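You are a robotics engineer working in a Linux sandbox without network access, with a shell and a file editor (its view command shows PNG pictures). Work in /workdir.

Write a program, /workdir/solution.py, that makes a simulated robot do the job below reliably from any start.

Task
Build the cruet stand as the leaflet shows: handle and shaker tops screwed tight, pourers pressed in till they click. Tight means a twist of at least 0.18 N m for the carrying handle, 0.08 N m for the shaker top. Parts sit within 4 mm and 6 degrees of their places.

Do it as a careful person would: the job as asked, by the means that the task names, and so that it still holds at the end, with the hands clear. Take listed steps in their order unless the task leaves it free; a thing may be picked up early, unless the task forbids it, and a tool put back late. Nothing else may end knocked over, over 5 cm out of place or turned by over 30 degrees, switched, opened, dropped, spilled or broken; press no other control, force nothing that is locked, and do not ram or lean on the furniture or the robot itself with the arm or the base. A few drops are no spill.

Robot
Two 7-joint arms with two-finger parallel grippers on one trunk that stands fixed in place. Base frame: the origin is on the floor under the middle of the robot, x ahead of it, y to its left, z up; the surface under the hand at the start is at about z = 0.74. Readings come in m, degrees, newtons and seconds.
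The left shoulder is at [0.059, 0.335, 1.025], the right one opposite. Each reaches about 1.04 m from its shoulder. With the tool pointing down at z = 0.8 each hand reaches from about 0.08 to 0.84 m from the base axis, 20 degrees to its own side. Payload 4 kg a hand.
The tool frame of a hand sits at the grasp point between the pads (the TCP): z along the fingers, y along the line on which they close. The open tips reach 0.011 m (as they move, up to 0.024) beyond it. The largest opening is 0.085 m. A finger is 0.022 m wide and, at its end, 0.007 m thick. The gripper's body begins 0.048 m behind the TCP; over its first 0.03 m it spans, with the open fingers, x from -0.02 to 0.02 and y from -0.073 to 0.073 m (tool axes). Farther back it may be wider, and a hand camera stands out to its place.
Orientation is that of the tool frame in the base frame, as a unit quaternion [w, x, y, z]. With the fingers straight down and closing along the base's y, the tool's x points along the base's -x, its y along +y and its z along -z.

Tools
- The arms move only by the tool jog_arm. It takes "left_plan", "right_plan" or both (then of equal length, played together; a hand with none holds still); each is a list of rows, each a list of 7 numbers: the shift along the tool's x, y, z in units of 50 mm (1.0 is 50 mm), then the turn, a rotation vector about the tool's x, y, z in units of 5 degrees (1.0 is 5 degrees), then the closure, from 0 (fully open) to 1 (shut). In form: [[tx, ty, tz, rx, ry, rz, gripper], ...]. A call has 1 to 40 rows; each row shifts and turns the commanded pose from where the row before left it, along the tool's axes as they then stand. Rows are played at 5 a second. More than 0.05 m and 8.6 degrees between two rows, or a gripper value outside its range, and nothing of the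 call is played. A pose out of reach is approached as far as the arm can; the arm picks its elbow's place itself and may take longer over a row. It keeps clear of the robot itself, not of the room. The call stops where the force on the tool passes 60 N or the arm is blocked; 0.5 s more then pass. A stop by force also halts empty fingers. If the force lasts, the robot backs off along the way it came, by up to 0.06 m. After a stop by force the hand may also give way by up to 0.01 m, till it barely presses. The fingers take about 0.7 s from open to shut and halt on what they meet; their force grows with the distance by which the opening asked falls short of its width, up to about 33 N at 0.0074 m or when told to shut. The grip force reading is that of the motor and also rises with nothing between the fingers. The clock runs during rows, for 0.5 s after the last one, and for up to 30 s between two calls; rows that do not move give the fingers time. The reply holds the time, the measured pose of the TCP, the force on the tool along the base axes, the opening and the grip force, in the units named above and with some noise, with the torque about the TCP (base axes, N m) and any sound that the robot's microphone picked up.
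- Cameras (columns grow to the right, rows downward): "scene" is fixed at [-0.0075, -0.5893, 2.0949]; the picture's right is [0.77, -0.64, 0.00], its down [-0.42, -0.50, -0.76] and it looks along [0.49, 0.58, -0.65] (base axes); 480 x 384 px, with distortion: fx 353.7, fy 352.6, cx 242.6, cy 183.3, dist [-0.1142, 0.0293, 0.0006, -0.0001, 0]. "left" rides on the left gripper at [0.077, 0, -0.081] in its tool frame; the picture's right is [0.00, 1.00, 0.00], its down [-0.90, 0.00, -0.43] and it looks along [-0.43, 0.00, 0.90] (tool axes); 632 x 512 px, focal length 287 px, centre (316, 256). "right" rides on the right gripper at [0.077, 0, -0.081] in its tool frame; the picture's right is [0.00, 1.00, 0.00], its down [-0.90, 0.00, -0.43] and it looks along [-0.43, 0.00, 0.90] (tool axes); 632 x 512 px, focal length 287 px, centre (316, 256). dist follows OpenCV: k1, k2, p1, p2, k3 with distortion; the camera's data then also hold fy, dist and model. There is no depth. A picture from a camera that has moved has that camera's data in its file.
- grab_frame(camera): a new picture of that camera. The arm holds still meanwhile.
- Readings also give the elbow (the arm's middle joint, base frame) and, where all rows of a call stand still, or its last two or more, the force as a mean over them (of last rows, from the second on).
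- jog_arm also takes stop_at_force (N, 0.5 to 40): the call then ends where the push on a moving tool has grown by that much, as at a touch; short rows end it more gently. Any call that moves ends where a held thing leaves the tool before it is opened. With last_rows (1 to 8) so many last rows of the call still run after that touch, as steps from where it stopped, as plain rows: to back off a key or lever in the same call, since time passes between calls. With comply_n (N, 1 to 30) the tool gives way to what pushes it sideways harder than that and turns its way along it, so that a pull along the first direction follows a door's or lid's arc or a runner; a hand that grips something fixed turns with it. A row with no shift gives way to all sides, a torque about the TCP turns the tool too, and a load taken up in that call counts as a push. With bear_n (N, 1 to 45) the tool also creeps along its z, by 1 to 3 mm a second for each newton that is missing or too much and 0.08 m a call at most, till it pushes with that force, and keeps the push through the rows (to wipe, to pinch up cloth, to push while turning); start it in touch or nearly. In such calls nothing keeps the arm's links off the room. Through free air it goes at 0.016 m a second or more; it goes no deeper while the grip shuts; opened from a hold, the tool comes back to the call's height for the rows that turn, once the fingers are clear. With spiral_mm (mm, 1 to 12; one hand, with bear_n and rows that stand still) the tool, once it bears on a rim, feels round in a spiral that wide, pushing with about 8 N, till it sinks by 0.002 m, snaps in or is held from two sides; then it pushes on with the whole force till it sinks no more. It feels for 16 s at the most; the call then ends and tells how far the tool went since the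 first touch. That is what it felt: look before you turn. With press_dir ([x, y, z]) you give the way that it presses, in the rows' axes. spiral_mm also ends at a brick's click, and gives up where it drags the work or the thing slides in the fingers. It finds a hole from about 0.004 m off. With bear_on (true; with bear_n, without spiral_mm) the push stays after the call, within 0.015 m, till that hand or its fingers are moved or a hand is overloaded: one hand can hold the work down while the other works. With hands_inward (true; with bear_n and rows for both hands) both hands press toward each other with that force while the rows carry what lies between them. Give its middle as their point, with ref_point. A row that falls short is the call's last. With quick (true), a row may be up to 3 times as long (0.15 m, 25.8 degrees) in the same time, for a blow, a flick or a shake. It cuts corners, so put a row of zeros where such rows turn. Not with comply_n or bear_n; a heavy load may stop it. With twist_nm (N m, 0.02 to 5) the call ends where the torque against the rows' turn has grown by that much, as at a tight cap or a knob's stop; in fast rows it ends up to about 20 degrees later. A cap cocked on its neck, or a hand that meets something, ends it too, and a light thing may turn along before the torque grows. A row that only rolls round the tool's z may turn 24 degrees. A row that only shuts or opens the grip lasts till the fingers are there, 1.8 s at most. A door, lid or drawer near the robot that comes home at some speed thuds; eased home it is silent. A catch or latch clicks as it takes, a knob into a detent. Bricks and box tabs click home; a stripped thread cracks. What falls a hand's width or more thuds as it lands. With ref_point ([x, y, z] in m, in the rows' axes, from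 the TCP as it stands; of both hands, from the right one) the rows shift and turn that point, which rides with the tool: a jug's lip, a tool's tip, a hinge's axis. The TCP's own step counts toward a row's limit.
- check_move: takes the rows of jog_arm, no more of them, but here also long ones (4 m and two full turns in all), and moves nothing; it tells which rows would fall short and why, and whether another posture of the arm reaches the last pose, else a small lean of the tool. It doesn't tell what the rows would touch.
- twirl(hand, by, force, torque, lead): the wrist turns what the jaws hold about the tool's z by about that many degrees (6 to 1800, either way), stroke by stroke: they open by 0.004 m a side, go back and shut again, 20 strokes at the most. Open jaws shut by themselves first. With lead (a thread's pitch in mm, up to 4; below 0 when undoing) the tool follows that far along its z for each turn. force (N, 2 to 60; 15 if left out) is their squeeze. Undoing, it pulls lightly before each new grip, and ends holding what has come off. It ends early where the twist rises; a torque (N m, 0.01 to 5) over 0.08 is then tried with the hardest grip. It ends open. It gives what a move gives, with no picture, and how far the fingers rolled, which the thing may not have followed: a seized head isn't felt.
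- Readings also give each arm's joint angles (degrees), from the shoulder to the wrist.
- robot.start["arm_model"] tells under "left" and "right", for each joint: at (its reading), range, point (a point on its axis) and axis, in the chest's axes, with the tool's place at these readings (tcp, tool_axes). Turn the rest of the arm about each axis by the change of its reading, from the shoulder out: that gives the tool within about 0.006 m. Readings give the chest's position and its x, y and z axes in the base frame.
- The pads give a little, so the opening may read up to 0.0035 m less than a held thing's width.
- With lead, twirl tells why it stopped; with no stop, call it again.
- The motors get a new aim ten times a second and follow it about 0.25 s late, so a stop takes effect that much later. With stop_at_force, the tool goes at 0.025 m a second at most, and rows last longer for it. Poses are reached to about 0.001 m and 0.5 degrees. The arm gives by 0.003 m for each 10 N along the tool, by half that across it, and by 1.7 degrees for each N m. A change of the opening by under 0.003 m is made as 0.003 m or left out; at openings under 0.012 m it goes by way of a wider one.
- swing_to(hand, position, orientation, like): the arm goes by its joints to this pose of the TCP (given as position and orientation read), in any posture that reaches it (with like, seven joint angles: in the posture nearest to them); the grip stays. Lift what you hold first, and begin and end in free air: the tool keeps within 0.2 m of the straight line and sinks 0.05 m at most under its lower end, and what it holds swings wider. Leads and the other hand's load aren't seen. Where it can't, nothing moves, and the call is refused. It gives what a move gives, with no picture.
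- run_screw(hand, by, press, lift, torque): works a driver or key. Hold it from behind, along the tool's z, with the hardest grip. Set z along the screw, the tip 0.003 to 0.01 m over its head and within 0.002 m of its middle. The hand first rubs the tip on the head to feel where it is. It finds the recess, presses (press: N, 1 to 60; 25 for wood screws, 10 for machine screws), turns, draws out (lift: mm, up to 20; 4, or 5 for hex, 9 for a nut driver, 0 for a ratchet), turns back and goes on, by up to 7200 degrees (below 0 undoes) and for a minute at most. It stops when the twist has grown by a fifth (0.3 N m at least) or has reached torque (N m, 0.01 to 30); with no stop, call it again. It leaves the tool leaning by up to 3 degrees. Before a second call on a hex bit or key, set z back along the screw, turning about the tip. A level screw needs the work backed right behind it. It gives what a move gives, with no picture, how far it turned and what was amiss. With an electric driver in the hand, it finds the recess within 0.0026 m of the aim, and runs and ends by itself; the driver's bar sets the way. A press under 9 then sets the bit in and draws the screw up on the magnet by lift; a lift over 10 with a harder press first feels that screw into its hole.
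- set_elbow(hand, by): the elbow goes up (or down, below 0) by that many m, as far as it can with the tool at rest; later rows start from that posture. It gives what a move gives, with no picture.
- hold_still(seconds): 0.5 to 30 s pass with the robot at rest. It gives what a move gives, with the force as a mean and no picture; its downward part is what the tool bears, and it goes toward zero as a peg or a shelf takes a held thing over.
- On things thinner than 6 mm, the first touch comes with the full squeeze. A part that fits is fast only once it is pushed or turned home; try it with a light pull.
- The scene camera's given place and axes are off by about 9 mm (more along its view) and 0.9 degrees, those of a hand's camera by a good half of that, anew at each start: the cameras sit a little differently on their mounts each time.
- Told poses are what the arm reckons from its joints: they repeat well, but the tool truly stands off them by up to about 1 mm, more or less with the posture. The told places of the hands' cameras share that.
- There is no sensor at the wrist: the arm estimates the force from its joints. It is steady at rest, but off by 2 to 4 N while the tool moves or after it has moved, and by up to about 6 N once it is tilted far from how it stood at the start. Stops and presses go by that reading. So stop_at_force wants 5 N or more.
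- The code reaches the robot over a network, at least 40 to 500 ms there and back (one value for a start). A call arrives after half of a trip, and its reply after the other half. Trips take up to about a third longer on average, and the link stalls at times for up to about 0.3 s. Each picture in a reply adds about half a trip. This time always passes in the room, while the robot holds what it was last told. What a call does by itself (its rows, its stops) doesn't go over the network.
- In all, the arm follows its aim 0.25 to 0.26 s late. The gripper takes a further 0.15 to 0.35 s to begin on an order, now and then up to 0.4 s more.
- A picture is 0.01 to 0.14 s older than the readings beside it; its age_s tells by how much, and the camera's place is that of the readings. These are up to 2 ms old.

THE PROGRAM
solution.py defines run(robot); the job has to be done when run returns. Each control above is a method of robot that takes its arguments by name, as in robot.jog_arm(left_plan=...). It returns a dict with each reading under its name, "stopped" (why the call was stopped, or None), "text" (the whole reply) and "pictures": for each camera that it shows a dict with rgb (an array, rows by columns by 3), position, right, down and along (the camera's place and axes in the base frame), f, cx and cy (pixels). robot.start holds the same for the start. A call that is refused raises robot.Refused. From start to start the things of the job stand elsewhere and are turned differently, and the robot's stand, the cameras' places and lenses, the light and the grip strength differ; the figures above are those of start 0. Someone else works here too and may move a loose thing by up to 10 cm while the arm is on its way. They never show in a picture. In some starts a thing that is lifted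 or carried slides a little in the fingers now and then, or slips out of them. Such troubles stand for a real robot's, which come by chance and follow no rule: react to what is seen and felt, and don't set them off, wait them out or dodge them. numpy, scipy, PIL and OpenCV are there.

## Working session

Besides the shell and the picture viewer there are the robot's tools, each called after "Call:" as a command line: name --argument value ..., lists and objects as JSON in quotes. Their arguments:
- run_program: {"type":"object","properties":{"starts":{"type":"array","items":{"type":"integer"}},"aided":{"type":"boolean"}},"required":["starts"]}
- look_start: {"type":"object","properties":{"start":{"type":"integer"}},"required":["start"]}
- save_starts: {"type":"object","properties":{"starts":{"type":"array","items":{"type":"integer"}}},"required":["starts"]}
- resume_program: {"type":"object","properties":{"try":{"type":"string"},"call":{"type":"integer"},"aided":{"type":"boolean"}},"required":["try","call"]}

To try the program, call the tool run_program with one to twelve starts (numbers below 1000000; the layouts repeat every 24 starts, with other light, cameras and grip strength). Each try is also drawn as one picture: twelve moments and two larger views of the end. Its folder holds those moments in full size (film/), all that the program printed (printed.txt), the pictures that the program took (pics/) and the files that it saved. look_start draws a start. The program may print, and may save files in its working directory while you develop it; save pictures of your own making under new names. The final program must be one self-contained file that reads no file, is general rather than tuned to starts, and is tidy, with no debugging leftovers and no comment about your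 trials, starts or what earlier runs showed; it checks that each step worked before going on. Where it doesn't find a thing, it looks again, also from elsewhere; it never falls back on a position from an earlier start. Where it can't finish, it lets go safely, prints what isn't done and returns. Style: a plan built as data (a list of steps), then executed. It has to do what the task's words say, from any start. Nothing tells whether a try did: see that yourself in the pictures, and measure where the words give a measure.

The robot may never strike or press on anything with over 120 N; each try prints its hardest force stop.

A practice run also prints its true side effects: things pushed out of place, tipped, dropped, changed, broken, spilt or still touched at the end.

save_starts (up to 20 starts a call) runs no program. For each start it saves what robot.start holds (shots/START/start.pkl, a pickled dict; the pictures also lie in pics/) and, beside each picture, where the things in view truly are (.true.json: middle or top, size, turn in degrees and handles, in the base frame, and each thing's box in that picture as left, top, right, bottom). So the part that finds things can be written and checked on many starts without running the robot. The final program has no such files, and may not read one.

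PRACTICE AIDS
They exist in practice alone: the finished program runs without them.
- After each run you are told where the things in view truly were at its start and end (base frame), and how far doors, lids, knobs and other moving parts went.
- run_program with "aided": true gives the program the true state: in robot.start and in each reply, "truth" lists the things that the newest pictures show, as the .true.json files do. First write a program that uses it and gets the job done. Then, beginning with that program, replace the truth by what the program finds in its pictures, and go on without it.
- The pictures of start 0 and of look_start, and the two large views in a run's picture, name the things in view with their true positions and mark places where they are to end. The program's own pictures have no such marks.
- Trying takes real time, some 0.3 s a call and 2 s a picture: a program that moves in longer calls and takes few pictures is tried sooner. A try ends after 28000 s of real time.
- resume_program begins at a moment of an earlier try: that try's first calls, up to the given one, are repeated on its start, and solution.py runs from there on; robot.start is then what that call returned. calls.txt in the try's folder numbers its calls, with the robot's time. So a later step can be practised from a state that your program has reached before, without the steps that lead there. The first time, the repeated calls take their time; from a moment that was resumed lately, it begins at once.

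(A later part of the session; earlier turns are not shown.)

```bash
cd /workdir && wc -l src/*.py dev/log.py && cat dev/build.sh && cat src/a_shapes.py
```

```text
  322 src/a_shapes.py
  441 src/b_vision.py
  173 src/c_arms.py
  265 src/d_plan.py
  552 src/e_job.py
   84 dev/log.py
 1837 total
#!/bin/bash
# usage: build.sh [extra dev file]
cd /workdir; cat src/[a-z]_*.py $1 > solution.py; python3 -c "import ast;ast.parse(open('solution.py').read())" && wc -l solution.py
"""Builds the cruet stand as its leaflet shows.

Both hand cameras survey the table, and the parts are found by fitting their outlines to the
pictures. The stand is drawn onto the free table in front of the robot. Each step of PLAN then
fetches one part, stands it up if it lies, sets it in, fastens it and checks the result.
"""
from contextlib import suppress
from dataclasses import dataclass, field
from functools import cache, cached_property
from itertools import combinations, product

import cv2
import numpy as np
from scipy.optimize import least_squares
from scipy.spatial.transform import Rotation

MM = 1e-3
TABLE = 0.74
X, Y, UP = np.eye(3)
SCATTER = np.random.default_rng(0).normal(size=(400, 6))


class Trouble(Exception):
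    """A step did not work out."""


# ---------------------------------------------------------------- geometry

def unit(v):
    v = np.asarray(v, float)
    return v / (np.linalg.norm(v, axis=-1, keepdims=True) + 1e-12)


def length(v):
    return np.linalg.norm(v, axis=-1)


def turn(axis, degrees):
    """Rotation matrix (or a stack of them) about an axis."""
    return Rotation.from_rotvec(unit(axis) * np.radians(degrees)[..., None]).as_matrix()


def angle(a, b):
    return np.degrees(np.arccos(np.clip(np.sum(unit(a) * unit(b), -1), -1, 1)))


def twist(a, b, axis):
    """The signed angle from a to b about an axis."""
    return np.degrees(np.arctan2(np.sum(np.cross(a, b) * axis, -1), np.sum(a * b, -1)))


def frame(z, x):
    """Axes with this z, and with x as near to the given x as can be."""
    z = unit(z)
    y = unit(np.cross(z, x + np.array([1e-7, 2e-7, 3e-7])))
    return np.stack(np.broadcast_arrays(np.cross(y, z), y, z), -1)


def steps(first, last, most):
    """The middles of equal pieces, none longer than most."""
    count = max(1, int(np.ceil(abs(last - first) / most)))
    return first + (np.arange(count) + 0.5) / count * (last - first)


@dataclass
class Pose:
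    """A place with three axes, or a stack of them."""
    p: np.ndarray
    R: np.ndarray = field(default_factory=lambda: np.eye(3))

    def __matmul__(self, other):
        if isinstance(other, Pose):
            return Pose(self.p + (self.R @ other.p[..., None])[..., 0], self.R @ other.R)
        return (self.p[:, None] if self.p.ndim > 1 else self.p) + other @ self.R.swapaxes(-1, -2)

    def __getitem__(self, index):
        return Pose(self.p[index], self.R[index])

    def inverse(self):
        return Pose(-self.p @ self.R, self.R.T)

    def shifted(self, by):
        p = self.p + by
        return Pose(p, np.broadcast_to(self.R, p.shape + (3,)).copy())

    def turned(self, rotation, about):
        """By a rotation vector in radians, about a point."""
        R = Rotation.from_rotvec(rotation).as_matrix()
        return Pose(about + R @ (self.p - about), R @ self.R)

    def spun(self, degrees):
        """About its own z."""
        return self @ Pose(np.zeros(np.shape(degrees) + (3,)), turn(UP, degrees))

    def gap(self, other):
        """Distance and angle to another pose."""
        return length(self.p - other.p), np.degrees(Rotation.from_matrix(self.R.T @ other.R).magnitude())

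    @property
    def z(self):
        return self.R[..., 2]


def stack(poses):
    return Pose(np.vstack([pose.p for pose in poses]), np.vstack([pose.R.reshape(-1, 3, 3) for pose in poses]))


def line(first, last, stride, sweep):
    """The poses on the straight way, so many m and degrees apart at most."""
    axis, tilt = np.cross(first.z, last.z), angle(first.z, last.z)
    roll = twist(turn(axis, tilt) @ first.R[:, 0], last.R[:, 0], last.z)
    count = int(np.ceil(max(1, length(last.p - first.p) / stride, np.hypot(tilt, roll) / sweep)))
    t = np.arange(1, count + 1) / count
    return Pose(first.p + t[:, None] * (last.p - first.p), turn(axis, t * tilt) @ first.R @ turn(UP, t * roll))


# ---------------------------------------------------------------- shapes

class Lathe:
    """A turned part, given from foot to top as (height, radius, paint from there on) in mm."""

    def __init__(self, *profile):
        self.z, self.r = np.array([corner[:2] for corner in profile]).T * MM
        self.height, self.reach = self.z[-1], self.z[-1] / 2 + self.r.max() / 2
        self.middle, self.belly = self.height / 2 * UP, self.z[self.r == self.r.max()].mean() * UP
        self.normals = unit(np.c_[np.diff(self.z), -np.diff(self.r)])
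        paints = [corner[2] for corner in profile[:-1]]
        limbs, rings, skin = [], [], []
        for i, paint in enumerate(paints):
            z, r, dz, dr = self.z[i], self.r[i], *np.diff([self.z, self.r])[:, i]
            for t in steps(0, 1, 3 * MM / np.hypot(dz, dr)):
                if dz > 0:
                    limbs += [(z + t * dz, r + t * dr, dr / dz, side) for side in (-1, 1)]
                skin += [(z + t * dz, r + t * dr, a, i, PAINTS[paint].index)
                         for a in steps(-np.pi, np.pi, 3 * MM / (r + t * dr))]
            if i and (paint != paints[i - 1] or self.normals[i] @ self.normals[i - 1] < 0.8):
                rings += [(z, r, a, i) for a in steps(-np.pi, np.pi, 3 * MM / r)]
        self.limbs, self.rings, self.skin = (np.array(rows).T for rows in (limbs, rings, skin))
        self.around = np.c_[self.skin[1] * np.cos(self.skin[2]),
                            self.skin[1] * np.sin(self.skin[2]), self.skin[0]]

    def radius(self, z):
        return np.interp(z, self.z, self.r)

    def distance(self, points):
        """From the surface, below zero inside."""
        z, r = points[..., 2, None], np.hypot(points[..., 0], points[..., 1])[..., None]
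        dz, dr = np.diff(self.z), np.diff(self.r)
        t = np.clip(((z - self.z[:-1]) * dz + (r - self.r[:-1]) * dr) / (dz**2 + dr**2), 0, 1)
        gap = np.hypot(z - self.z[:-1] - t * dz, r - self.r[:-1] - t * dr).min(-1)
        return np.where(r[..., 0] < self.radius(z[..., 0]), -gap, gap)

    def hides(self, points, eye):
        ray = eye - points
        nearest = -np.sum(points[:, :2] * ray[:, :2], 1) / (np.sum(ray[:, :2]**2, 1) + 1e-12)
        t = np.c_[(self.z - points[:, 2:]) / (ray[:, 2:] + 1e-9), nearest, 1.5 * MM / length(ray)]
        limit = np.c_[np.tile(self.r, (len(t), 1)), self.radius(points[:, 2:] + t[:, -2:] * ray[:, 2:])]
        off = length(points[:, None, :2] + t[..., None] * ray[:, None, :2])
        return ((t > 1e-3) & (t < 1) & (off < limit - 0.4 * MM)).any(1)

    def _facing(self, band, z, r, a, eye):
        out, up = self.normals[band.astype(int)].T
        return (out * (eye[0] * np.cos(a) - r) + up * (eye[2] - z)) / length(eye - self.middle)

    def outline(self, eye):
        """Points and directions of the edges that show from the eye. Faces seen at a grazing
        angle mirror what lies behind them, so their edges are left out, the more from afar."""
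        spin = frame(UP, eye)
        eye = eye @ spin
        z, r, slope, side = self.limbs
        cos = (r + slope * (eye[2] - z)) / (eye[0] + 1e-9)
        sin = side * np.sqrt(np.maximum(1 - cos**2, 0))
        points, tangents = [np.c_[r * cos, r * sin, z]], [np.c_[slope * cos, slope * sin, side**2]]
        z, r, a, band = self.rings
        points = np.vstack(points + [np.c_[r * np.cos(a), r * np.sin(a), z]])
        tangents = np.vstack(tangents + [np.c_[-np.sin(a), np.cos(a), 0 * a]])
        facing = np.maximum(self._facing(band, z, r, a, eye), self._facing(band - 1, z, r, a, eye))
        across = length(np.cross(unit(tangents), unit(eye - points)))[:len(cos)]
        grazing = 0.37 if length(eye - self.middle) > 0.22 else 0.18
        keep = np.r_[(abs(cos) < 0.95) & (across > grazing), facing > grazing] & ~self.hides(points, eye)
        return points[keep] @ spin.T, tangents[keep] @ spin.T

    def faces(self, eye):
        """Rows of (point, paint): on the surface that shows from the eye, and just beside it."""
        spin = frame(UP, eye)
        eye = eye @ spin
        z, r, a, band, paint = self.skin
        keep = (self._facing(band, z, r, a, eye) > 0.55) & ~self.hides(self.around, eye)
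        beside = np.c_[0 * r, np.sign(a) * (r + 4 * MM), z][self.normals[band.astype(int), 0] > 0.9]
        return (np.c_[self.around[keep] @ spin.T, paint[keep]],
                np.c_[beside @ spin.T, paint[self.normals[band.astype(int), 0] > 0.9]])


class Slab:
    """A plate with holes (x, y, radius) and posts (x, y, radius, top), in mm."""

    def __init__(self, size, paint, holes=(), posts=()):
        self.half, self.height = np.array(size[:2]) / 2 * MM, size[2] * MM
        self.middle, self.reach = self.height * UP, length(self.half)
        self.holes, self.posts = np.reshape(holes, (-1, 3)) * MM, np.reshape(posts, (-1, 4)) * MM
        a, b = self.half
        edges = [(x, side * b, self.height, 1, 0) for side in (-1, 1) for x in steps(-a, a, 6 * MM)]
        edges += [(side * a, y, self.height, 0, 1) for side in (-1, 1) for y in steps(-b, b, 6 * MM)]
        self.skirt = np.c_[edges, np.zeros(len(edges))] * [1, 1, 0, 1, 1, 1]
        for x, y, r, z in [(*hole, self.height) for hole in self.holes] + list(self.posts):
            edges += [(x + r * np.cos(t), y + r * np.sin(t), z, -np.sin(t), np.cos(t))
                      for t in steps(0, 2 * np.pi, 3 * MM / r)]
        self.edges = np.c_[edges, np.zeros(len(edges))]
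        top = np.array([(x, y, self.height) for x in steps(-a, a, 8 * MM) for y in steps(-b, b, 8 * MM)])
        self.top = top[self._inset(top) > 3 * MM]
        self.around = np.vstack([top, self.edges[:, :3], self.skirt[:, :3]])
        self.paint = PAINTS[paint].index

    def _inset(self, points):
        """How far the points lie within the plate's face."""
        beyond = abs(points[..., :2]) - self.half
        inset = -length(np.maximum(beyond, 0)) - np.minimum(beyond.max(-1), 0)
        for x, y, r in self.holes:
            inset = np.minimum(inset, length(points[..., :2] - [x, y]) - r)
        return inset

    def distance(self, points):
        z = points[..., 2]
        pairs = [(-self._inset(points), np.maximum(z - self.height, -z))]
        pairs += [(length(points[..., :2] - [x, y]) - r, z - top) for x, y, r, top in self.posts]
        return np.min([np.hypot(np.maximum(a, 0), np.maximum(b, 0)) + np.minimum(np.maximum(a, b), 0)
                       for a, b in pairs], 0)

    def hides(self, points, eye):
        t = (self.height - points[:, 2:]) / (eye[2] - points[:, 2:])
        return (t[:, 0] > 2e-3) & (self._inset(points + t * (eye - points)) > -0.5 * MM)

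    def outline(self, eye):
        edges = np.vstack([self.edges, self.skirt[self._inset(self.skirt[:, :3] + (
            eye - self.skirt[:, :3]) * self.height / eye[2]) < -1.5 * MM]])
        return edges[:, :3], edges[:, 3:]

    def faces(self, eye):
        beside = self.skirt[:, :3] * np.r_[1 + 10 * MM / self.half, 1] + self.middle
        return [np.c_[points, np.full(len(points), self.paint)] for points in (self.top, beside)]


@dataclass
class Paint:
    """Mean and spread of log brightness, log red/green and log blue/green."""
    index: int
    mean: tuple
    spread: tuple


PAINTS = {name: Paint(i, *look) for i, (name, look) in enumerate({
    "green": ((4.5, -0.26, -0.55), (0.6, 0.16, 0.2)),
    "brown": ((4.5, 0.57, -0.4), (0.5, 0.13, 0.11)),
    "white": ((5.5, 0.06, -0.14), (0.36, 0.07, 0.09)),
    "black": ((3.7, 0.07, -0.1), (0.58, 0.11, 0.11)),
    "blue": ((4.4, -0.08, 0.16), (0.7, 0.13, 0.16)),
    "red": ((4.5, 0.72, -0.19), (0.6, 0.14, 0.08)),
    "walnut": ((4.25, 0.34, -0.33), (0.36, 0.11, 0.16)),
    "birch": ((4.85, 0.17, -0.35), (0.4, 0.08, 0.12)),
    "chrome": ((4.9, 0.07, -0.11), (0.9, 0.09, 0.09)),
}.items())}


def cruet(paint):
    return Lathe((0, 0, paint), (0, 23, paint), (52, 23, "white"), (59, 23, paint), (62, 23, paint),
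                 (70, 21.5, paint), (77, 19, paint), (84, 15, paint), (89, 10.7, paint),
                 (112, 10.7, paint), (112, 5.7, "black"), (112, 0))


def shaker(paint):
    return Lathe((0, 0, paint), (0, 16.5, paint), (56, 16.5, paint), (58, 14.5, paint),
                 (58, 11.8, paint), (66, 11.8, paint), (66, 9, "black"), (66, 0))


RAIL_HOLES = [(-48, 26, 24.2), (48, 26, 24.2), (-52, -33, 17.5), (52, -33, 17.5), (0, -35, 15),
              (0, 26, 4.5), (-26, -9, 3.3), (26, -9, 3.3)]
SHAPES = {
    "red board": Slab((240, 190, 18), "red", posts=[(55, -60, 3.2, 30)]),
    "white board": Slab((240, 200, 10), "white"),
    "leaflet": Slab((420, 305, 3), "white"),
    "stand": Slab((160, 120, 16), "walnut", posts=[(0, 26, 12.5, 44), (0, 26, 3.8, 68),
                                                   (-26, -9, 6, 44), (26, -9, 6, 44)]),
    "rail": Slab((160, 120, 8), "walnut", holes=RAIL_HOLES),
    "oil cruet": cruet("green"),
    "vinegar cruet": cruet("brown"),
    "salt shaker": shaker("white"),
    "pepper shaker": shaker("black"),
    "pot": Lathe((0, 0, "blue"), (0, 14, "blue"), (54, 14, "blue"), (54, 10.5, "birch"),
                 (62, 7, "birch"), (65, 3, "birch"), (66, 0)),
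    "handle": Lathe((0, 0, "chrome"), (0, 12.5, "chrome"), (18, 12.5, "chrome"), (24, 5, "chrome"),
                    (100, 5, "walnut"), (100, 8, "walnut"), (107, 15, "walnut"),
                    (121, 15, "walnut"), (127, 10, "walnut"), (127, 0)),
    "pourer": Lathe((0, 0, "black"), (0, 5, "black"), (12, 5, "chrome"), (12, 10.5, "chrome"),
                    (22, 10.5, "chrome"), (26, 3.7, "chrome"), (52, 2.2, "chrome"), (52, 0)),
    "top": Lathe((0, 0, "chrome"), (0, 15, "chrome"), (12, 15, "chrome"), (17, 11, "chrome"), (17, 0)),
}


@dataclass(eq=False)
class Thing:
    kind: str
    pose: Pose

    @property
    def shape(self):
        return SHAPES[self.kind]

    @property
    def middle(self):
        return self.pose @ self.shape.middle

    @property
    def lies(self):
        return isinstance(self.shape, Lathe) and abs(self.pose.z[2]) < 0.7

    def distance(self, points):
        return self.shape.distance(self.pose.inverse() @ points)

    def hides(self, points, eye):
        back = self.pose.inverse()
        return self.shape.hides(back @ points, back @ eye)
```

```bash
cd /workdir && cat src/b_vision.py
```

```text
# ---------------------------------------------------------------- pictures

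def camera_pose(picture):
    axes = np.array([picture["right"], picture["down"], picture["along"]]).T
    return Pose(np.array(picture["position"]), Rotation.from_matrix(axes).as_matrix())


def lens(picture):
    return np.array([[picture["f"], 0, picture["cx"] - 0.5], [0, picture["f"], picture["cy"] - 0.5],
                     [0, 0, 1]])


def sample(image, pixels):
    flat = np.nan_to_num(pixels.reshape(len(pixels), -1, 2)).astype(np.float32)
    found = cv2.remap(image, flat, None, cv2.INTER_LINEAR, borderMode=cv2.BORDER_REPLICATE)
    return found.reshape(pixels.shape[:-1] + image.shape[2:])


@dataclass
class Camera:
    """How a hand's camera sits off its told place, and the tint that evens out its colours."""
    mount: Pose = field(default_factory=lambda: Pose(np.zeros(3)))
    tint: tuple = (1, 1, 1)


class View:
    """A picture, less what the boxes round the fingers cover."""

    def __init__(self, picture, camera, boxes):
        self.rgb, self.told, self.lens = picture["rgb"], camera_pose(picture), lens(picture)
        self.adopt(camera)
        self.free = np.ones(self.rgb.shape[:2], np.uint8)
        for corners in boxes:
            outline = np.clip(self.project(corners)[0], -2e4, 2e4)
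            cv2.fillConvexPoly(self.free, cv2.convexHull(np.int32(outline)), 0)
        self.free = cv2.erode(self.free, np.ones((5, 5), np.uint8), borderValue=0)

    def adopt(self, camera):
        pose = self.told @ camera.mount
        self.eye, self.matrix, self.tint = pose.p, self.lens @ pose.R.T, camera.tint

    def carry(self, change):
        """Takes the viewpoint along with the hand, to go on showing what the hand holds."""
        self.eye, self.matrix = change @ self.eye, self.matrix @ change.R.T

    def project(self, points):
        h = (points - self.eye) @ self.matrix.T
        depth = np.maximum(h[..., 2:], 1e-3)
        return h[..., :2] / depth, depth

    def index(self, pixels):
        """Where the pixels lie in a flattened map; those outside come to lie on its rim."""
        rows, columns = self.free.shape
        u, v = np.clip(pixels[..., 0] + 0.5, 0, columns - 1), np.clip(pixels[..., 1] + 0.5, 0, rows - 1)
        return v.astype(np.int32) * columns + u.astype(np.int32)

    def shows(self, points, things=()):
        seen = self.free.ravel()[self.index(self.project(points)[0])] > 0
        for thing in things:
            seen &= ~thing.hides(points, self.eye)
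        return seen

    @cached_property
    def maps(self):
        """Flattened maps: of the edges' direction, blurred much and little, and of each paint."""
        zoom = np.clip(0.3 / (self.eye[2] - TABLE), 1, 2)
        smooth = cv2.GaussianBlur(self.rgb * np.float32(self.tint), (0, 0), 0.7 * zoom)
        tone = np.log(smooth + 25)
        du, dv = (cv2.Sobel(tone, -1, *order, scale=zoom / 8) for order in ((1, 0), (0, 1)))
        uu, vv, uv = (np.einsum("ijk,ijk->ij", a, b) for a, b in ((du, du), (dv, dv), (du, dv)))
        grain = np.dstack([vv - uu, -2 * uv]) / (uu + vv + 0.07**2)[..., None]
        grains = [np.int8(127 * cv2.GaussianBlur(grain, (0, 0), blur * zoom)).reshape(-1, 2) for blur in (2.5, 0.8)]
        red, green, blue = np.log(smooth + 8).reshape(-1, 3).T
        looks = (red + green + blue) / 3, red - green, blue - green
        paints = [np.exp(-0.5 * sum(((a - m) / s)**2 for a, m, s in zip(looks, paint.mean, paint.spread)))
                  for paint in PAINTS.values()]
        busy = cv2.GaussianBlur(np.sqrt(uu + vv), (0, 0), 2.5 * zoom).ravel()
        paints[PAINTS["chrome"].index] *= busy**2 / (busy**2 + 0.05**2)
        return grains, np.uint8(255 * np.array(paints))

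    def edges(self, points, tangents, reach):
        """For each model edge: how far across it the picture has one (pixels), how strong that is,
        and how many pixels it moves across for a shift of the point."""
        pixels, depth = self.project(points)
        slopes = (self.matrix[:2] - pixels[:, :, None] * self.matrix[2]) / depth[:, :, None]
        along = unit(np.einsum("nij,nj->ni", slopes, tangents))
        across = along[:, ::-1] * [1, -1]
        offsets = np.arange(-reach - 1.5, reach + 1.6, 0.5)
        grid = (pixels[:, None, None] + offsets[:, None, None] * across[:, None, None]
                + np.array([-1.5, 0, 1.5])[:, None] * along[:, None, None])
        tone = np.log(sample(self.rgb.astype(np.float32), grid) + 25)
        middle = tone.mean(2)
        rise = length(middle[:, 3:-1] + middle[:, 4:] - middle[:, 1:-3] - middle[:, :-4]) / 3
        rise -= 0.5 * length(tone[:, 2:-2, 2] - tone[:, 2:-2, 0]) / 3
        offsets = offsets[2:-2]
        left, peak, right = rise[:, :-2], rise[:, 1:-1], rise[:, 2:]
        merit = np.where((peak >= left) & (peak > right), peak / (abs(peak) + 0.08), 0)
        best = np.argmax(merit * np.exp(-0.5 * (offsets[1:-1] / reach)**2), 1)
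        left, peak, right, merit = (a[np.arange(len(best)), best] for a in (left, peak, right, merit))
        shift = offsets[1:-1][best] + 0.25 * (right - left) / np.maximum(2 * peak - left - right, 1e-6) * (merit > 0)
        return shift, np.maximum(merit, 0), np.einsum("ni,nij->nj", across, slopes)


def calibrate(views):
    """Finds the camera's mount from the marks on the table that its pictures share, and its tint
    from the table's wood."""
    table = np.array(list(product(steps(0.22, 0.8, 0.01), steps(-0.6, 0.6, 0.01), [TABLE])))
    sift, marks, colours = cv2.SIFT_create(1200, contrastThreshold=0.01, enable_precise_upscale=True), [], []
    for view in views:
        pixels = view.project(table[view.shows(table)])[0]
        colours.append(sample(view.rgb, pixels[None])[0])
        mask = cv2.fillConvexPoly(0 * view.free, cv2.convexHull(np.int32(pixels)), 1) * view.free
        keys, looks = sift.detectAndCompute(cv2.cvtColor(view.rgb, cv2.COLOR_RGB2GRAY), mask)
        if len(keys) > 1:
            marks.append((view.told, np.array([(*key.pt, 1) for key in keys]) @ np.linalg.inv(view.lens).T, looks))
    pairs = [(a[0], a[1][best.queryIdx], b[0], b[1][best.trainIdx]) for a, b in combinations(marks, 2)
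             for best, second in cv2.BFMatcher().knnMatch(a[2], b[2], 2) if best.distance < 0.75 * second.distance]
    if len(pairs) < 50:
        raise Trouble("a camera shows too little of the table")
    told, rays = stack([pose for pair in pairs for pose in pair[::2]]), np.vstack([pair[1::2] for pair in pairs])

    def mount(x):
        return Pose(x[:3], Rotation.from_rotvec(x[3:]).as_matrix())

    def misses(x):
        cameras = told @ mount(x)
        out = (cameras.R @ rays[..., None])[..., 0]
        hits = cameras.p + out * (TABLE - cameras.p[:, 2:]) / out[:, 2:]
        return (hits[::2] - hits[1::2])[:, :2] / MM

    x = np.zeros(6)
    for limit in (50, 15, 5, 2.5):
        good = length(misses(x)) < limit
        x = least_squares(lambda x: misses(x)[good].ravel(), x, loss="cauchy", f_scale=limit / 5, x_scale=0.01).x
    colours = np.vstack(colours) + 1.0
    warmth = colours[:, 0] / colours[:, 2]
    wood = colours[(warmth >= np.percentile(warmth, 55)) & (warmth <= np.percentile(warmth, 85))]
    return Camera(mount(x), np.array([186, 146, 101]) / np.median(wood, 0))


def visible_outline(thing, view, others):
    points, tangents = thing.shape.outline(thing.pose.inverse() @ view.eye)
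    points, tangents = thing.pose @ points, tangents @ thing.pose.R.T
    near = [other for other in others if other is not thing and length(np.cross(
        other.middle - thing.middle, unit(view.eye - thing.middle))) < other.shape.reach + thing.shape.reach]
    seen = view.shows(points, near)
    return points[seen], tangents[seen]


def refine(thing, views, others, leeway, axes, anchor):
    """Fits the thing's outline to the views. leeway is how far it may lie from the anchor: mm along
    and degrees about the axes. Returns the fitted thing and how much of it is confirmed."""
    stiffness = np.kron(np.eye(2), axes) / np.r_[np.array(leeway[:3]) * MM, np.radians(leeway[3:])]
    stiffness = stiffness @ stiffness.T
    moved = np.r_[thing.middle - anchor.middle, Rotation.from_matrix(thing.pose.R @ anchor.pose.R.T).as_rotvec()]
    thing, confirmed = Thing(thing.kind, thing.pose), 0
    for reach in (5, 3, 2, 2):
        found, middle = [], thing.middle
        for view in views:
            points, tangents = visible_outline(thing, view, others)
            if len(points) > 8:
                shift, merit, slope = view.edges(points, tangents, reach)
                found.append(np.c_[shift, merit, slope, np.cross(points - middle, slope)])
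        if not found:
            return thing, 0
        found = np.vstack(found)
        shift, merit, slope, step = found[:, 0], found[:, 1], found[:, 2:], np.zeros(6)
        for spread in (1, 0.6, 0.4, 0.3):
            weight = merit**2 / (1 + ((shift - slope @ step) / (spread * reach))**2)**2 / 4
            step = np.linalg.solve(slope.T * weight @ slope + stiffness,
                                   slope.T @ (weight * shift) - stiffness @ moved)
        moved += step
        thing.pose = thing.pose.turned(step[3:], middle).shifted(step[:3])
        confirmed = np.mean(merit * np.exp(-0.5 * (shift - slope @ step)**2))
    return thing, confirmed


# ---------------------------------------------------------------- finding things

NEAR_CORNER = 0.28, -0.7


@dataclass
class Cue:
    """A blob that gives a thing away: its paint, its radius, its station on the thing's axis, its
    height above the floor (all mm), the tilt of that axis, and the mark that such a find needs."""
    paint: str
    radius: float
    station: float
    above: float
    tilt: float = 0
    pass_mark: float = 0.9


CUES = {
    "red board": [Cue("red", 70, 18, 18)],
    "white board": [Cue("white", 90, 10, 10)],
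    "leaflet": [Cue("white", 130, 0, 132, 60)],
    "rail": [Cue("walnut", 60, 8, above, 0, 1.15) for above in (20, 8, 52)],
    "stand": [Cue("walnut", 60, 16, 16)],
    "oil cruet": [Cue("green", 22, 75, 75, 0, 0.8), Cue("green", 22, 35, 25, 90, 0.95)],
    "vinegar cruet": [Cue("brown", 22, 75, 75, 0, 0.8), Cue("brown", 22, 35, 25, 90, 0.95)],
    "pot": [Cue("blue", 14, 42, 42), Cue("blue", 14, 27, 14, 90, 1)],
    "pepper shaker": [Cue("black", 16, 56, 56), Cue("black", 17, 30, 18, 90)],
    "salt shaker": [Cue("black", 9, 66, 66, 0, 0.65), Cue("white", 17, 30, 18, 90, 1.1)],
    "handle": [Cue("walnut", 15, 114, 114), Cue("walnut", 15, 114, 15, 90), Cue("chrome", 12, 9, 13, 90)],
    "top": [Cue("chrome", 14, 15, 15, 0, 0.75), Cue("chrome", 14, 2, 15, 180, 1), Cue("chrome", 14, 8, 15, 90, 1.2)],
    "pourer": [Cue("chrome", 10, 24, 12, 0, 0.8), Cue("chrome", 10, 24, 24, 0, 0.95),
               Cue("black", 6, 6, 10.5, 90), Cue("chrome", 10, 18, 10.5, 90)],
}


@cache
def templates(kind):
    """Samples of the outline, of the faces and from beside them, for each angle of view."""
    shape, table = SHAPES[kind], []
    for slant in steps(0, 180, 6) if isinstance(shape, Lathe) else [0]:
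        eye = shape.middle + turn(Y, slant) @ UP * (0.3 if slant else 30)
        groups = np.hstack(shape.outline(eye)), *shape.faces(eye)
        table.append([rows[np.int32(steps(0, len(rows), len(rows) / count + 1e-9))]
                      for rows, count in zip(groups, (40, 20, 12))])
    return [np.float32(group) for group in zip(*table)]


def sight(kind, points, views, others):
    """For each view, how much it counts for things of this kind at these points."""
    ranges = np.array([length(points - view.eye) for view in views])
    if isinstance(SHAPES[kind], Slab):
        return (ranges < 0.55) / ranges**2
    weights = np.array([view.shows(points, others) for view in views]) * (ranges < 0.65) / ranges**2
    return weights * (weights >= np.sort(weights, 0)[-min(7, len(views))])


def agreement(kind, feet, axes, views, weights, sharp):
    """How well each of many poses agrees with the views: in its edges, in the paint of its faces,
    and in that paint not going on beside it."""
    shape, (outline, faces, beside) = SHAPES[kind], templates(kind)
    groups = np.repeat(np.eye(3, dtype=np.float32), [t.shape[1] for t in (outline, faces, beside)], 0)
    total, counts = np.zeros((len(feet), 3)), np.tile(3 * groups.sum(0), (len(feet), 1))
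    for view, weight in zip(views, weights):
        seen = np.flatnonzero(weight)
        if not len(seen):
            continue
        R, row = axes[seen], np.zeros(len(seen), int)
        if isinstance(shape, Lathe):
            ray = view.eye - feet[seen] - R @ shape.middle
            R, row = frame(R[..., 2], ray), np.minimum(angle(R[..., 2], ray) // 6, 29).astype(int)
        to_image = np.float32(view.matrix @ R).transpose(0, 2, 1)
        points = np.concatenate([outline[..., :3], faces[..., :3], beside[..., :3]], 1)[row] @ to_image
        points += np.float32((feet[seen] - view.eye) @ view.matrix.T)[:, None]
        pixels = points[..., :2] / np.maximum(points[..., 2:], 1e-3)
        index, count, (grains, paints) = view.index(pixels), outline.shape[1], view.maps
        tangents = outline[row, :, 3:] @ to_image
        u, v = np.moveaxis(tangents[..., :2] - pixels[:, :count] * tangents[..., 2:], -1, 0)
        grain = grains[sharp][index[:, :count]]
        edges = (grain[..., 0] * (u * u - v * v) + grain[..., 1] * (2 * u * v)) / (u * u + v * v + 1e-9)
        colours = paints[np.int32(np.c_[faces[..., 3], beside[..., 3]])[row], index[:, count:]]
        free = view.free.ravel()[index] * np.float32(weight[seen, None])
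        total[seen] += (np.c_[edges / 127, colours / np.float32(255)] * free) @ groups
        counts[seen] += free @ groups
    return total / counts


def floor_under(points, things):
    height = np.full(points.shape[:-1], TABLE)
    for thing in things:
        if thing.kind in ("red board", "white board", "stand", "rail"):
            local = (points[..., :2] - thing.pose.p[:2]) @ thing.pose.R[:2, :2]
            above = (abs(local) < thing.shape.half + 3 * MM).all(-1)
            height = np.where(above, np.maximum(height, thing.middle[2]), height)
    return height


def blobs(cue, area, views, others, peaks, cells):
    """Places in the area (low and high corner) that look like the cue: so many that stand out most
    from what is round them, and so many of the most alike."""
    cell = np.clip(cue.radius / 3, 3, 20) * MM
    grid = np.stack(np.meshgrid(*[steps(low, high, cell) for low, high in zip(*np.maximum(area, NEAR_CORNER))]), -1)
    grid = np.dstack([grid, floor_under(grid, others) + cue.above * MM])
    total, weights = np.zeros(grid.shape[:2]), np.full(grid.shape[:2], 4.0)
    for view in views:
        pixels, depth = view.project(grid)
        index = view.index(pixels)
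        weight = view.free.ravel()[index] / depth[..., 0]**2
        total += weight * view.maps[1][PAINTS[cue.paint].index][index]
        weights += weight
    near, wide = (cv2.GaussianBlur(total / weights, (0, 0), k * cue.radius * MM / cell) for k in (0.5, 1.4))
    contrast, found = near - wide, []
    for merit, count in ((contrast * (contrast == cv2.dilate(contrast, np.ones((3, 3)))), peaks),
                         (near - 0.3 * wide, cells)):
        spots = grid.reshape(-1, 3)[np.argsort(-merit.ravel())[:4 * count]]
        for thing in others:
            spots = spots[thing.distance(spots) > 0.3 * min(cue.radius, 15) * MM]
        found.append(spots[:count])
    return np.vstack(found)


def leeway_of(thing):
    if thing.kind == "leaflet":
        return 20, 20, 0.5, 0.2, 0.2, 5
    return (8, 8, 0.4, 0.05, 0.05, 5) if abs(thing.pose.z[2]) > 0.999 else (8, 8, 4, 5, 5, 8)


def climb(kind, cue, spots, axes, weights, views, others):
    """Shifts and turns poses stepwise about the cue's spot to where they agree best with the views,
    dropping the poorer ones on the way. Returns the best few that differ."""
    flat, lying = isinstance(SHAPES[kind], Slab), cue.tilt == 90
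    moves, stride = np.eye(5)[[0, 1] + [2, 3] * lying + [4] * (flat or lying)], (16 if flat else 5) * MM
    for share in (0, 1, 1, 0.6, 0.6, 0.4, 0.4, 0.25) + flat * (0.12, 0.12):
        tried = np.vstack([np.zeros(5), moves, -moves])[:None if share else 1] * share
        spots = (spots[:, None] + stride * tried[:, :3] @ frame(UP, axes[..., 0]).transpose(0, 2, 1)).reshape(-1, 3)
        axes = (turn(UP, 8 * tried[:, 4]) @ axes[:, None] @ turn(X, 8 * tried[:, 3])).reshape(-1, 3, 3)
        if not lying:
            spots[:, 2] = floor_under(spots, others) + cue.above * MM
        feet, sharp = spots - axes[..., 2] * cue.station * MM, int(0 < stride * share < 2.5 * MM)
        marks = agreement(kind, feet, axes, views, np.repeat(weights, len(tried), 1), sharp)
        merit = (marks @ [2 - 0.8 * sharp, 0.5, -0.3]).reshape(-1, len(tried))
        chosen = (np.arange(len(merit)) * len(tried) + merit.argmax(1))[np.argsort(-merit.max(1))]
        bins = np.round(np.c_[spots[chosen, :2] / stride, 4 * axes[chosen, :2, 0]])
        unlike = np.sort(np.unique(bins, axis=0, return_index=True)[1])
        chosen = chosen[unlike[:max(20, int(0.75 * len(merit))) if share else 150]]
        spots, feet, axes, weights = spots[chosen], feet[chosen], axes[chosen], weights[:, chosen // len(tried)]
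    found, merit = [], merit.ravel()[chosen]
    for i in np.flatnonzero(merit >= merit[0] - 0.3):
        if all(length(feet[i] - thing.pose.p) > 6 * MM for thing in found):
            found.append(Thing(kind, Pose(feet[i], axes[i])))
    return found


def shake_up(thing, views, others):
    """Tries a lying thing end for end, and slid along and tipped."""
    cue = Cue("", 0, thing.shape.height / 2 / MM, 0, 90)
    level = frame(thing.pose.z, np.cross(UP, thing.pose.z))
    variants = [(thing.middle + slide * thing.pose.z + lift * UP, level @ turn(X, tip) @ turn(Y, flip))
                for slide in steps(-15 * MM, 15 * MM, 6 * MM) for lift in (0, 6 * MM)
                for tip in (-14, 0, 14) for flip in (0, 180)]
    spots, axes = map(np.array, zip(*variants))
    weights = np.repeat(sight(thing.kind, thing.middle[None], views, others), len(spots), 1)
    return climb(thing.kind, cue, spots, axes, weights, views, others)[:2]


def candidates(kind, cue, area, views, others):
    flat, lying = isinstance(SHAPES[kind], Slab), cue.tilt == 90
    yaws = steps(*{"leaflet": (-120, -60), "red board": (-90, 90)}.get(kind, (0, 360)), 12 if flat or lying else 360)
    seeds = blobs(cue, area, views, others, 0 if flat else 50, 0 if lying else 4000 // len(yaws))
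    if not len(seeds):
        return []
    axes = np.tile(turn(UP, yaws) @ turn(X, cue.tilt), (len(seeds), 1, 1))
    weights = np.repeat(sight(kind, seeds, views, others), len(yaws), 1)
    found = climb(kind, cue, np.repeat(seeds, len(yaws), 0), axes, weights, views, others)
    if lying:
        apart = [a for i, a in enumerate(found) if all(length(a.middle - b.middle) > 0.03 for b in found[:i])]
        found = [variant for thing in apart[:6] for variant in shake_up(thing, views, others)]
    return found[:12 if lying else 8]


def mark_of(thing, views, others, confirmed):
    """How well the views bear the thing out; a true find makes about 1.2."""
    weights = sight(thing.kind, thing.middle[None], views, others)
    edges, paint, beside = agreement(thing.kind, thing.pose.p[None], thing.pose.R[None], views, weights, 1)[0]
    return confirmed + 1.2 * edges + 0.5 * paint - 0.3 * beside - 2 * max(0, 0.3 - paint)


def best_views(thing, views, others):
    return [view for view, weight in zip(views, sight(thing.kind, thing.middle[None], views, others)) if weight]


def judge(thing, views, others, leeway=None, axes=np.eye(3), anchor=None):
    """Fits the thing to the views that show it best; returns its mark and the fitted thing."""
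    others = [other for other in others if other is not thing]
    views = best_views(thing, views, others)
    if not views:
        return 0, thing
    thing, confirmed = refine(thing, views, others, leeway or leeway_of(thing), axes, anchor or thing)
    return mark_of(thing, views, others, confirmed), thing


def jiggle(thing, views, leeway, axes=np.eye(3)):
    """The thing where it agrees best with the views, among poses scattered within the leeway."""
    spread, best = np.r_[np.array(leeway[:3]) * MM, np.radians(leeway[3:])], np.zeros((1, 6))
    weights = np.full((len(views), len(SCATTER) + 1), 20.0)
    for share in (1, 0.5, 0.25, 0.12):
        moves = np.vstack([best[0], np.resize(best, SCATTER.shape) + share * spread * SCATTER])
        R = Rotation.from_rotvec(moves[:, 3:] @ axes.T).as_matrix() @ thing.pose.R
        feet = thing.middle + moves[:, :3] @ axes.T - R @ thing.shape.middle
        merit = agreement(thing.kind, feet, R, views, weights, int(share < 0.3)) @ [1.6, 0.5, -0.3]
        order = np.argsort(0.05 * length(moves / spread) - merit)
        best = moves[order[:10]]
    return Thing(thing.kind, Pose(feet[order[0]], R[order[0]]))


def refit(thing, views, others, leeway, axes=np.eye(3)):
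    """The best fit from the thing's pose, or from one round it that does clearly better."""
    kept, moved = (judge(trial, views, others, leeway, axes, thing)
                   for trial in (thing, jiggle(thing, views, leeway, axes)))
    return moved if moved[0] > kept[0] + 0.05 else kept


def at_rest(thing, others):
    """A lying thing, lowered and tipped till it bears on what is under it."""
    stations = steps(0, thing.shape.height, 2 * MM)
    radii = thing.shape.radius(stations)
    balance = np.average(stations, weights=radii**2)
    level, centre = unit(thing.pose.z * [1, 1, 0]), thing.pose @ (balance * UP)
    tips = np.arcsin(thing.pose.z[2]) + np.radians(steps(-8, 8, 0.4))[:, None]
    along = (stations - balance) * np.cos(tips) + radii * np.sin(tips)
    below = radii * np.cos(tips) - (stations - balance) * np.sin(tips)
    heights = (floor_under(centre + along[..., None] * level, others) + below).max(1)
    axis = level * np.cos(tips[heights.argmin()]) + UP * np.sin(tips[heights.argmin()])
    return Thing(thing.kind, Pose(np.r_[centre[:2], heights.min()] - balance * axis, frame(axis, thing.pose.R[:, 0])))


def right_way_round(thing, views, others):
    """A lying thing, or the same end for end: the edges in which the two differ count most."""
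    fits = [judge(Thing(thing.kind, pose), views, others)
            for pose in (thing.pose, thing.pose @ Pose(2 * thing.shape.belly, turn(X, 180)))]
    views, marks = best_views(thing, views, others), []
    for (mark, fit), (_, rival) in zip(fits, fits[::-1]):
        merits = [np.zeros(10)]
        for view in views:
            points, tangents = visible_outline(fit, view, others)
            if (own := rival.distance(points) > 3 * MM).any():
                shift, merit, _ = view.edges(points[own], tangents[own], 2)
                merits.append(merit * np.exp(-0.5 * shift**2))
        marks.append(mark + 1.5 * np.concatenate(merits).mean())
    return fits[np.argmax(marks)][1]


def find(kind, area, views, others, lenience=0):
    """The best find of this kind in the area, or None."""
    finds = []
    for cue in CUES[kind]:
        for candidate in candidates(kind, cue, area, views, others):
            mark, thing = judge(candidate, views, others)
            if all(other.distance(thing.middle) > 0 or isinstance(other.shape, Slab) for other in others):
                finds.append((mark - cue.pass_mark, thing))
    margin, thing = max(finds, key=lambda found: found[0], default=(-1, None))
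    if margin < -lenience:
        return None
    return right_way_round(thing, views, others) if thing.lies else thing
```

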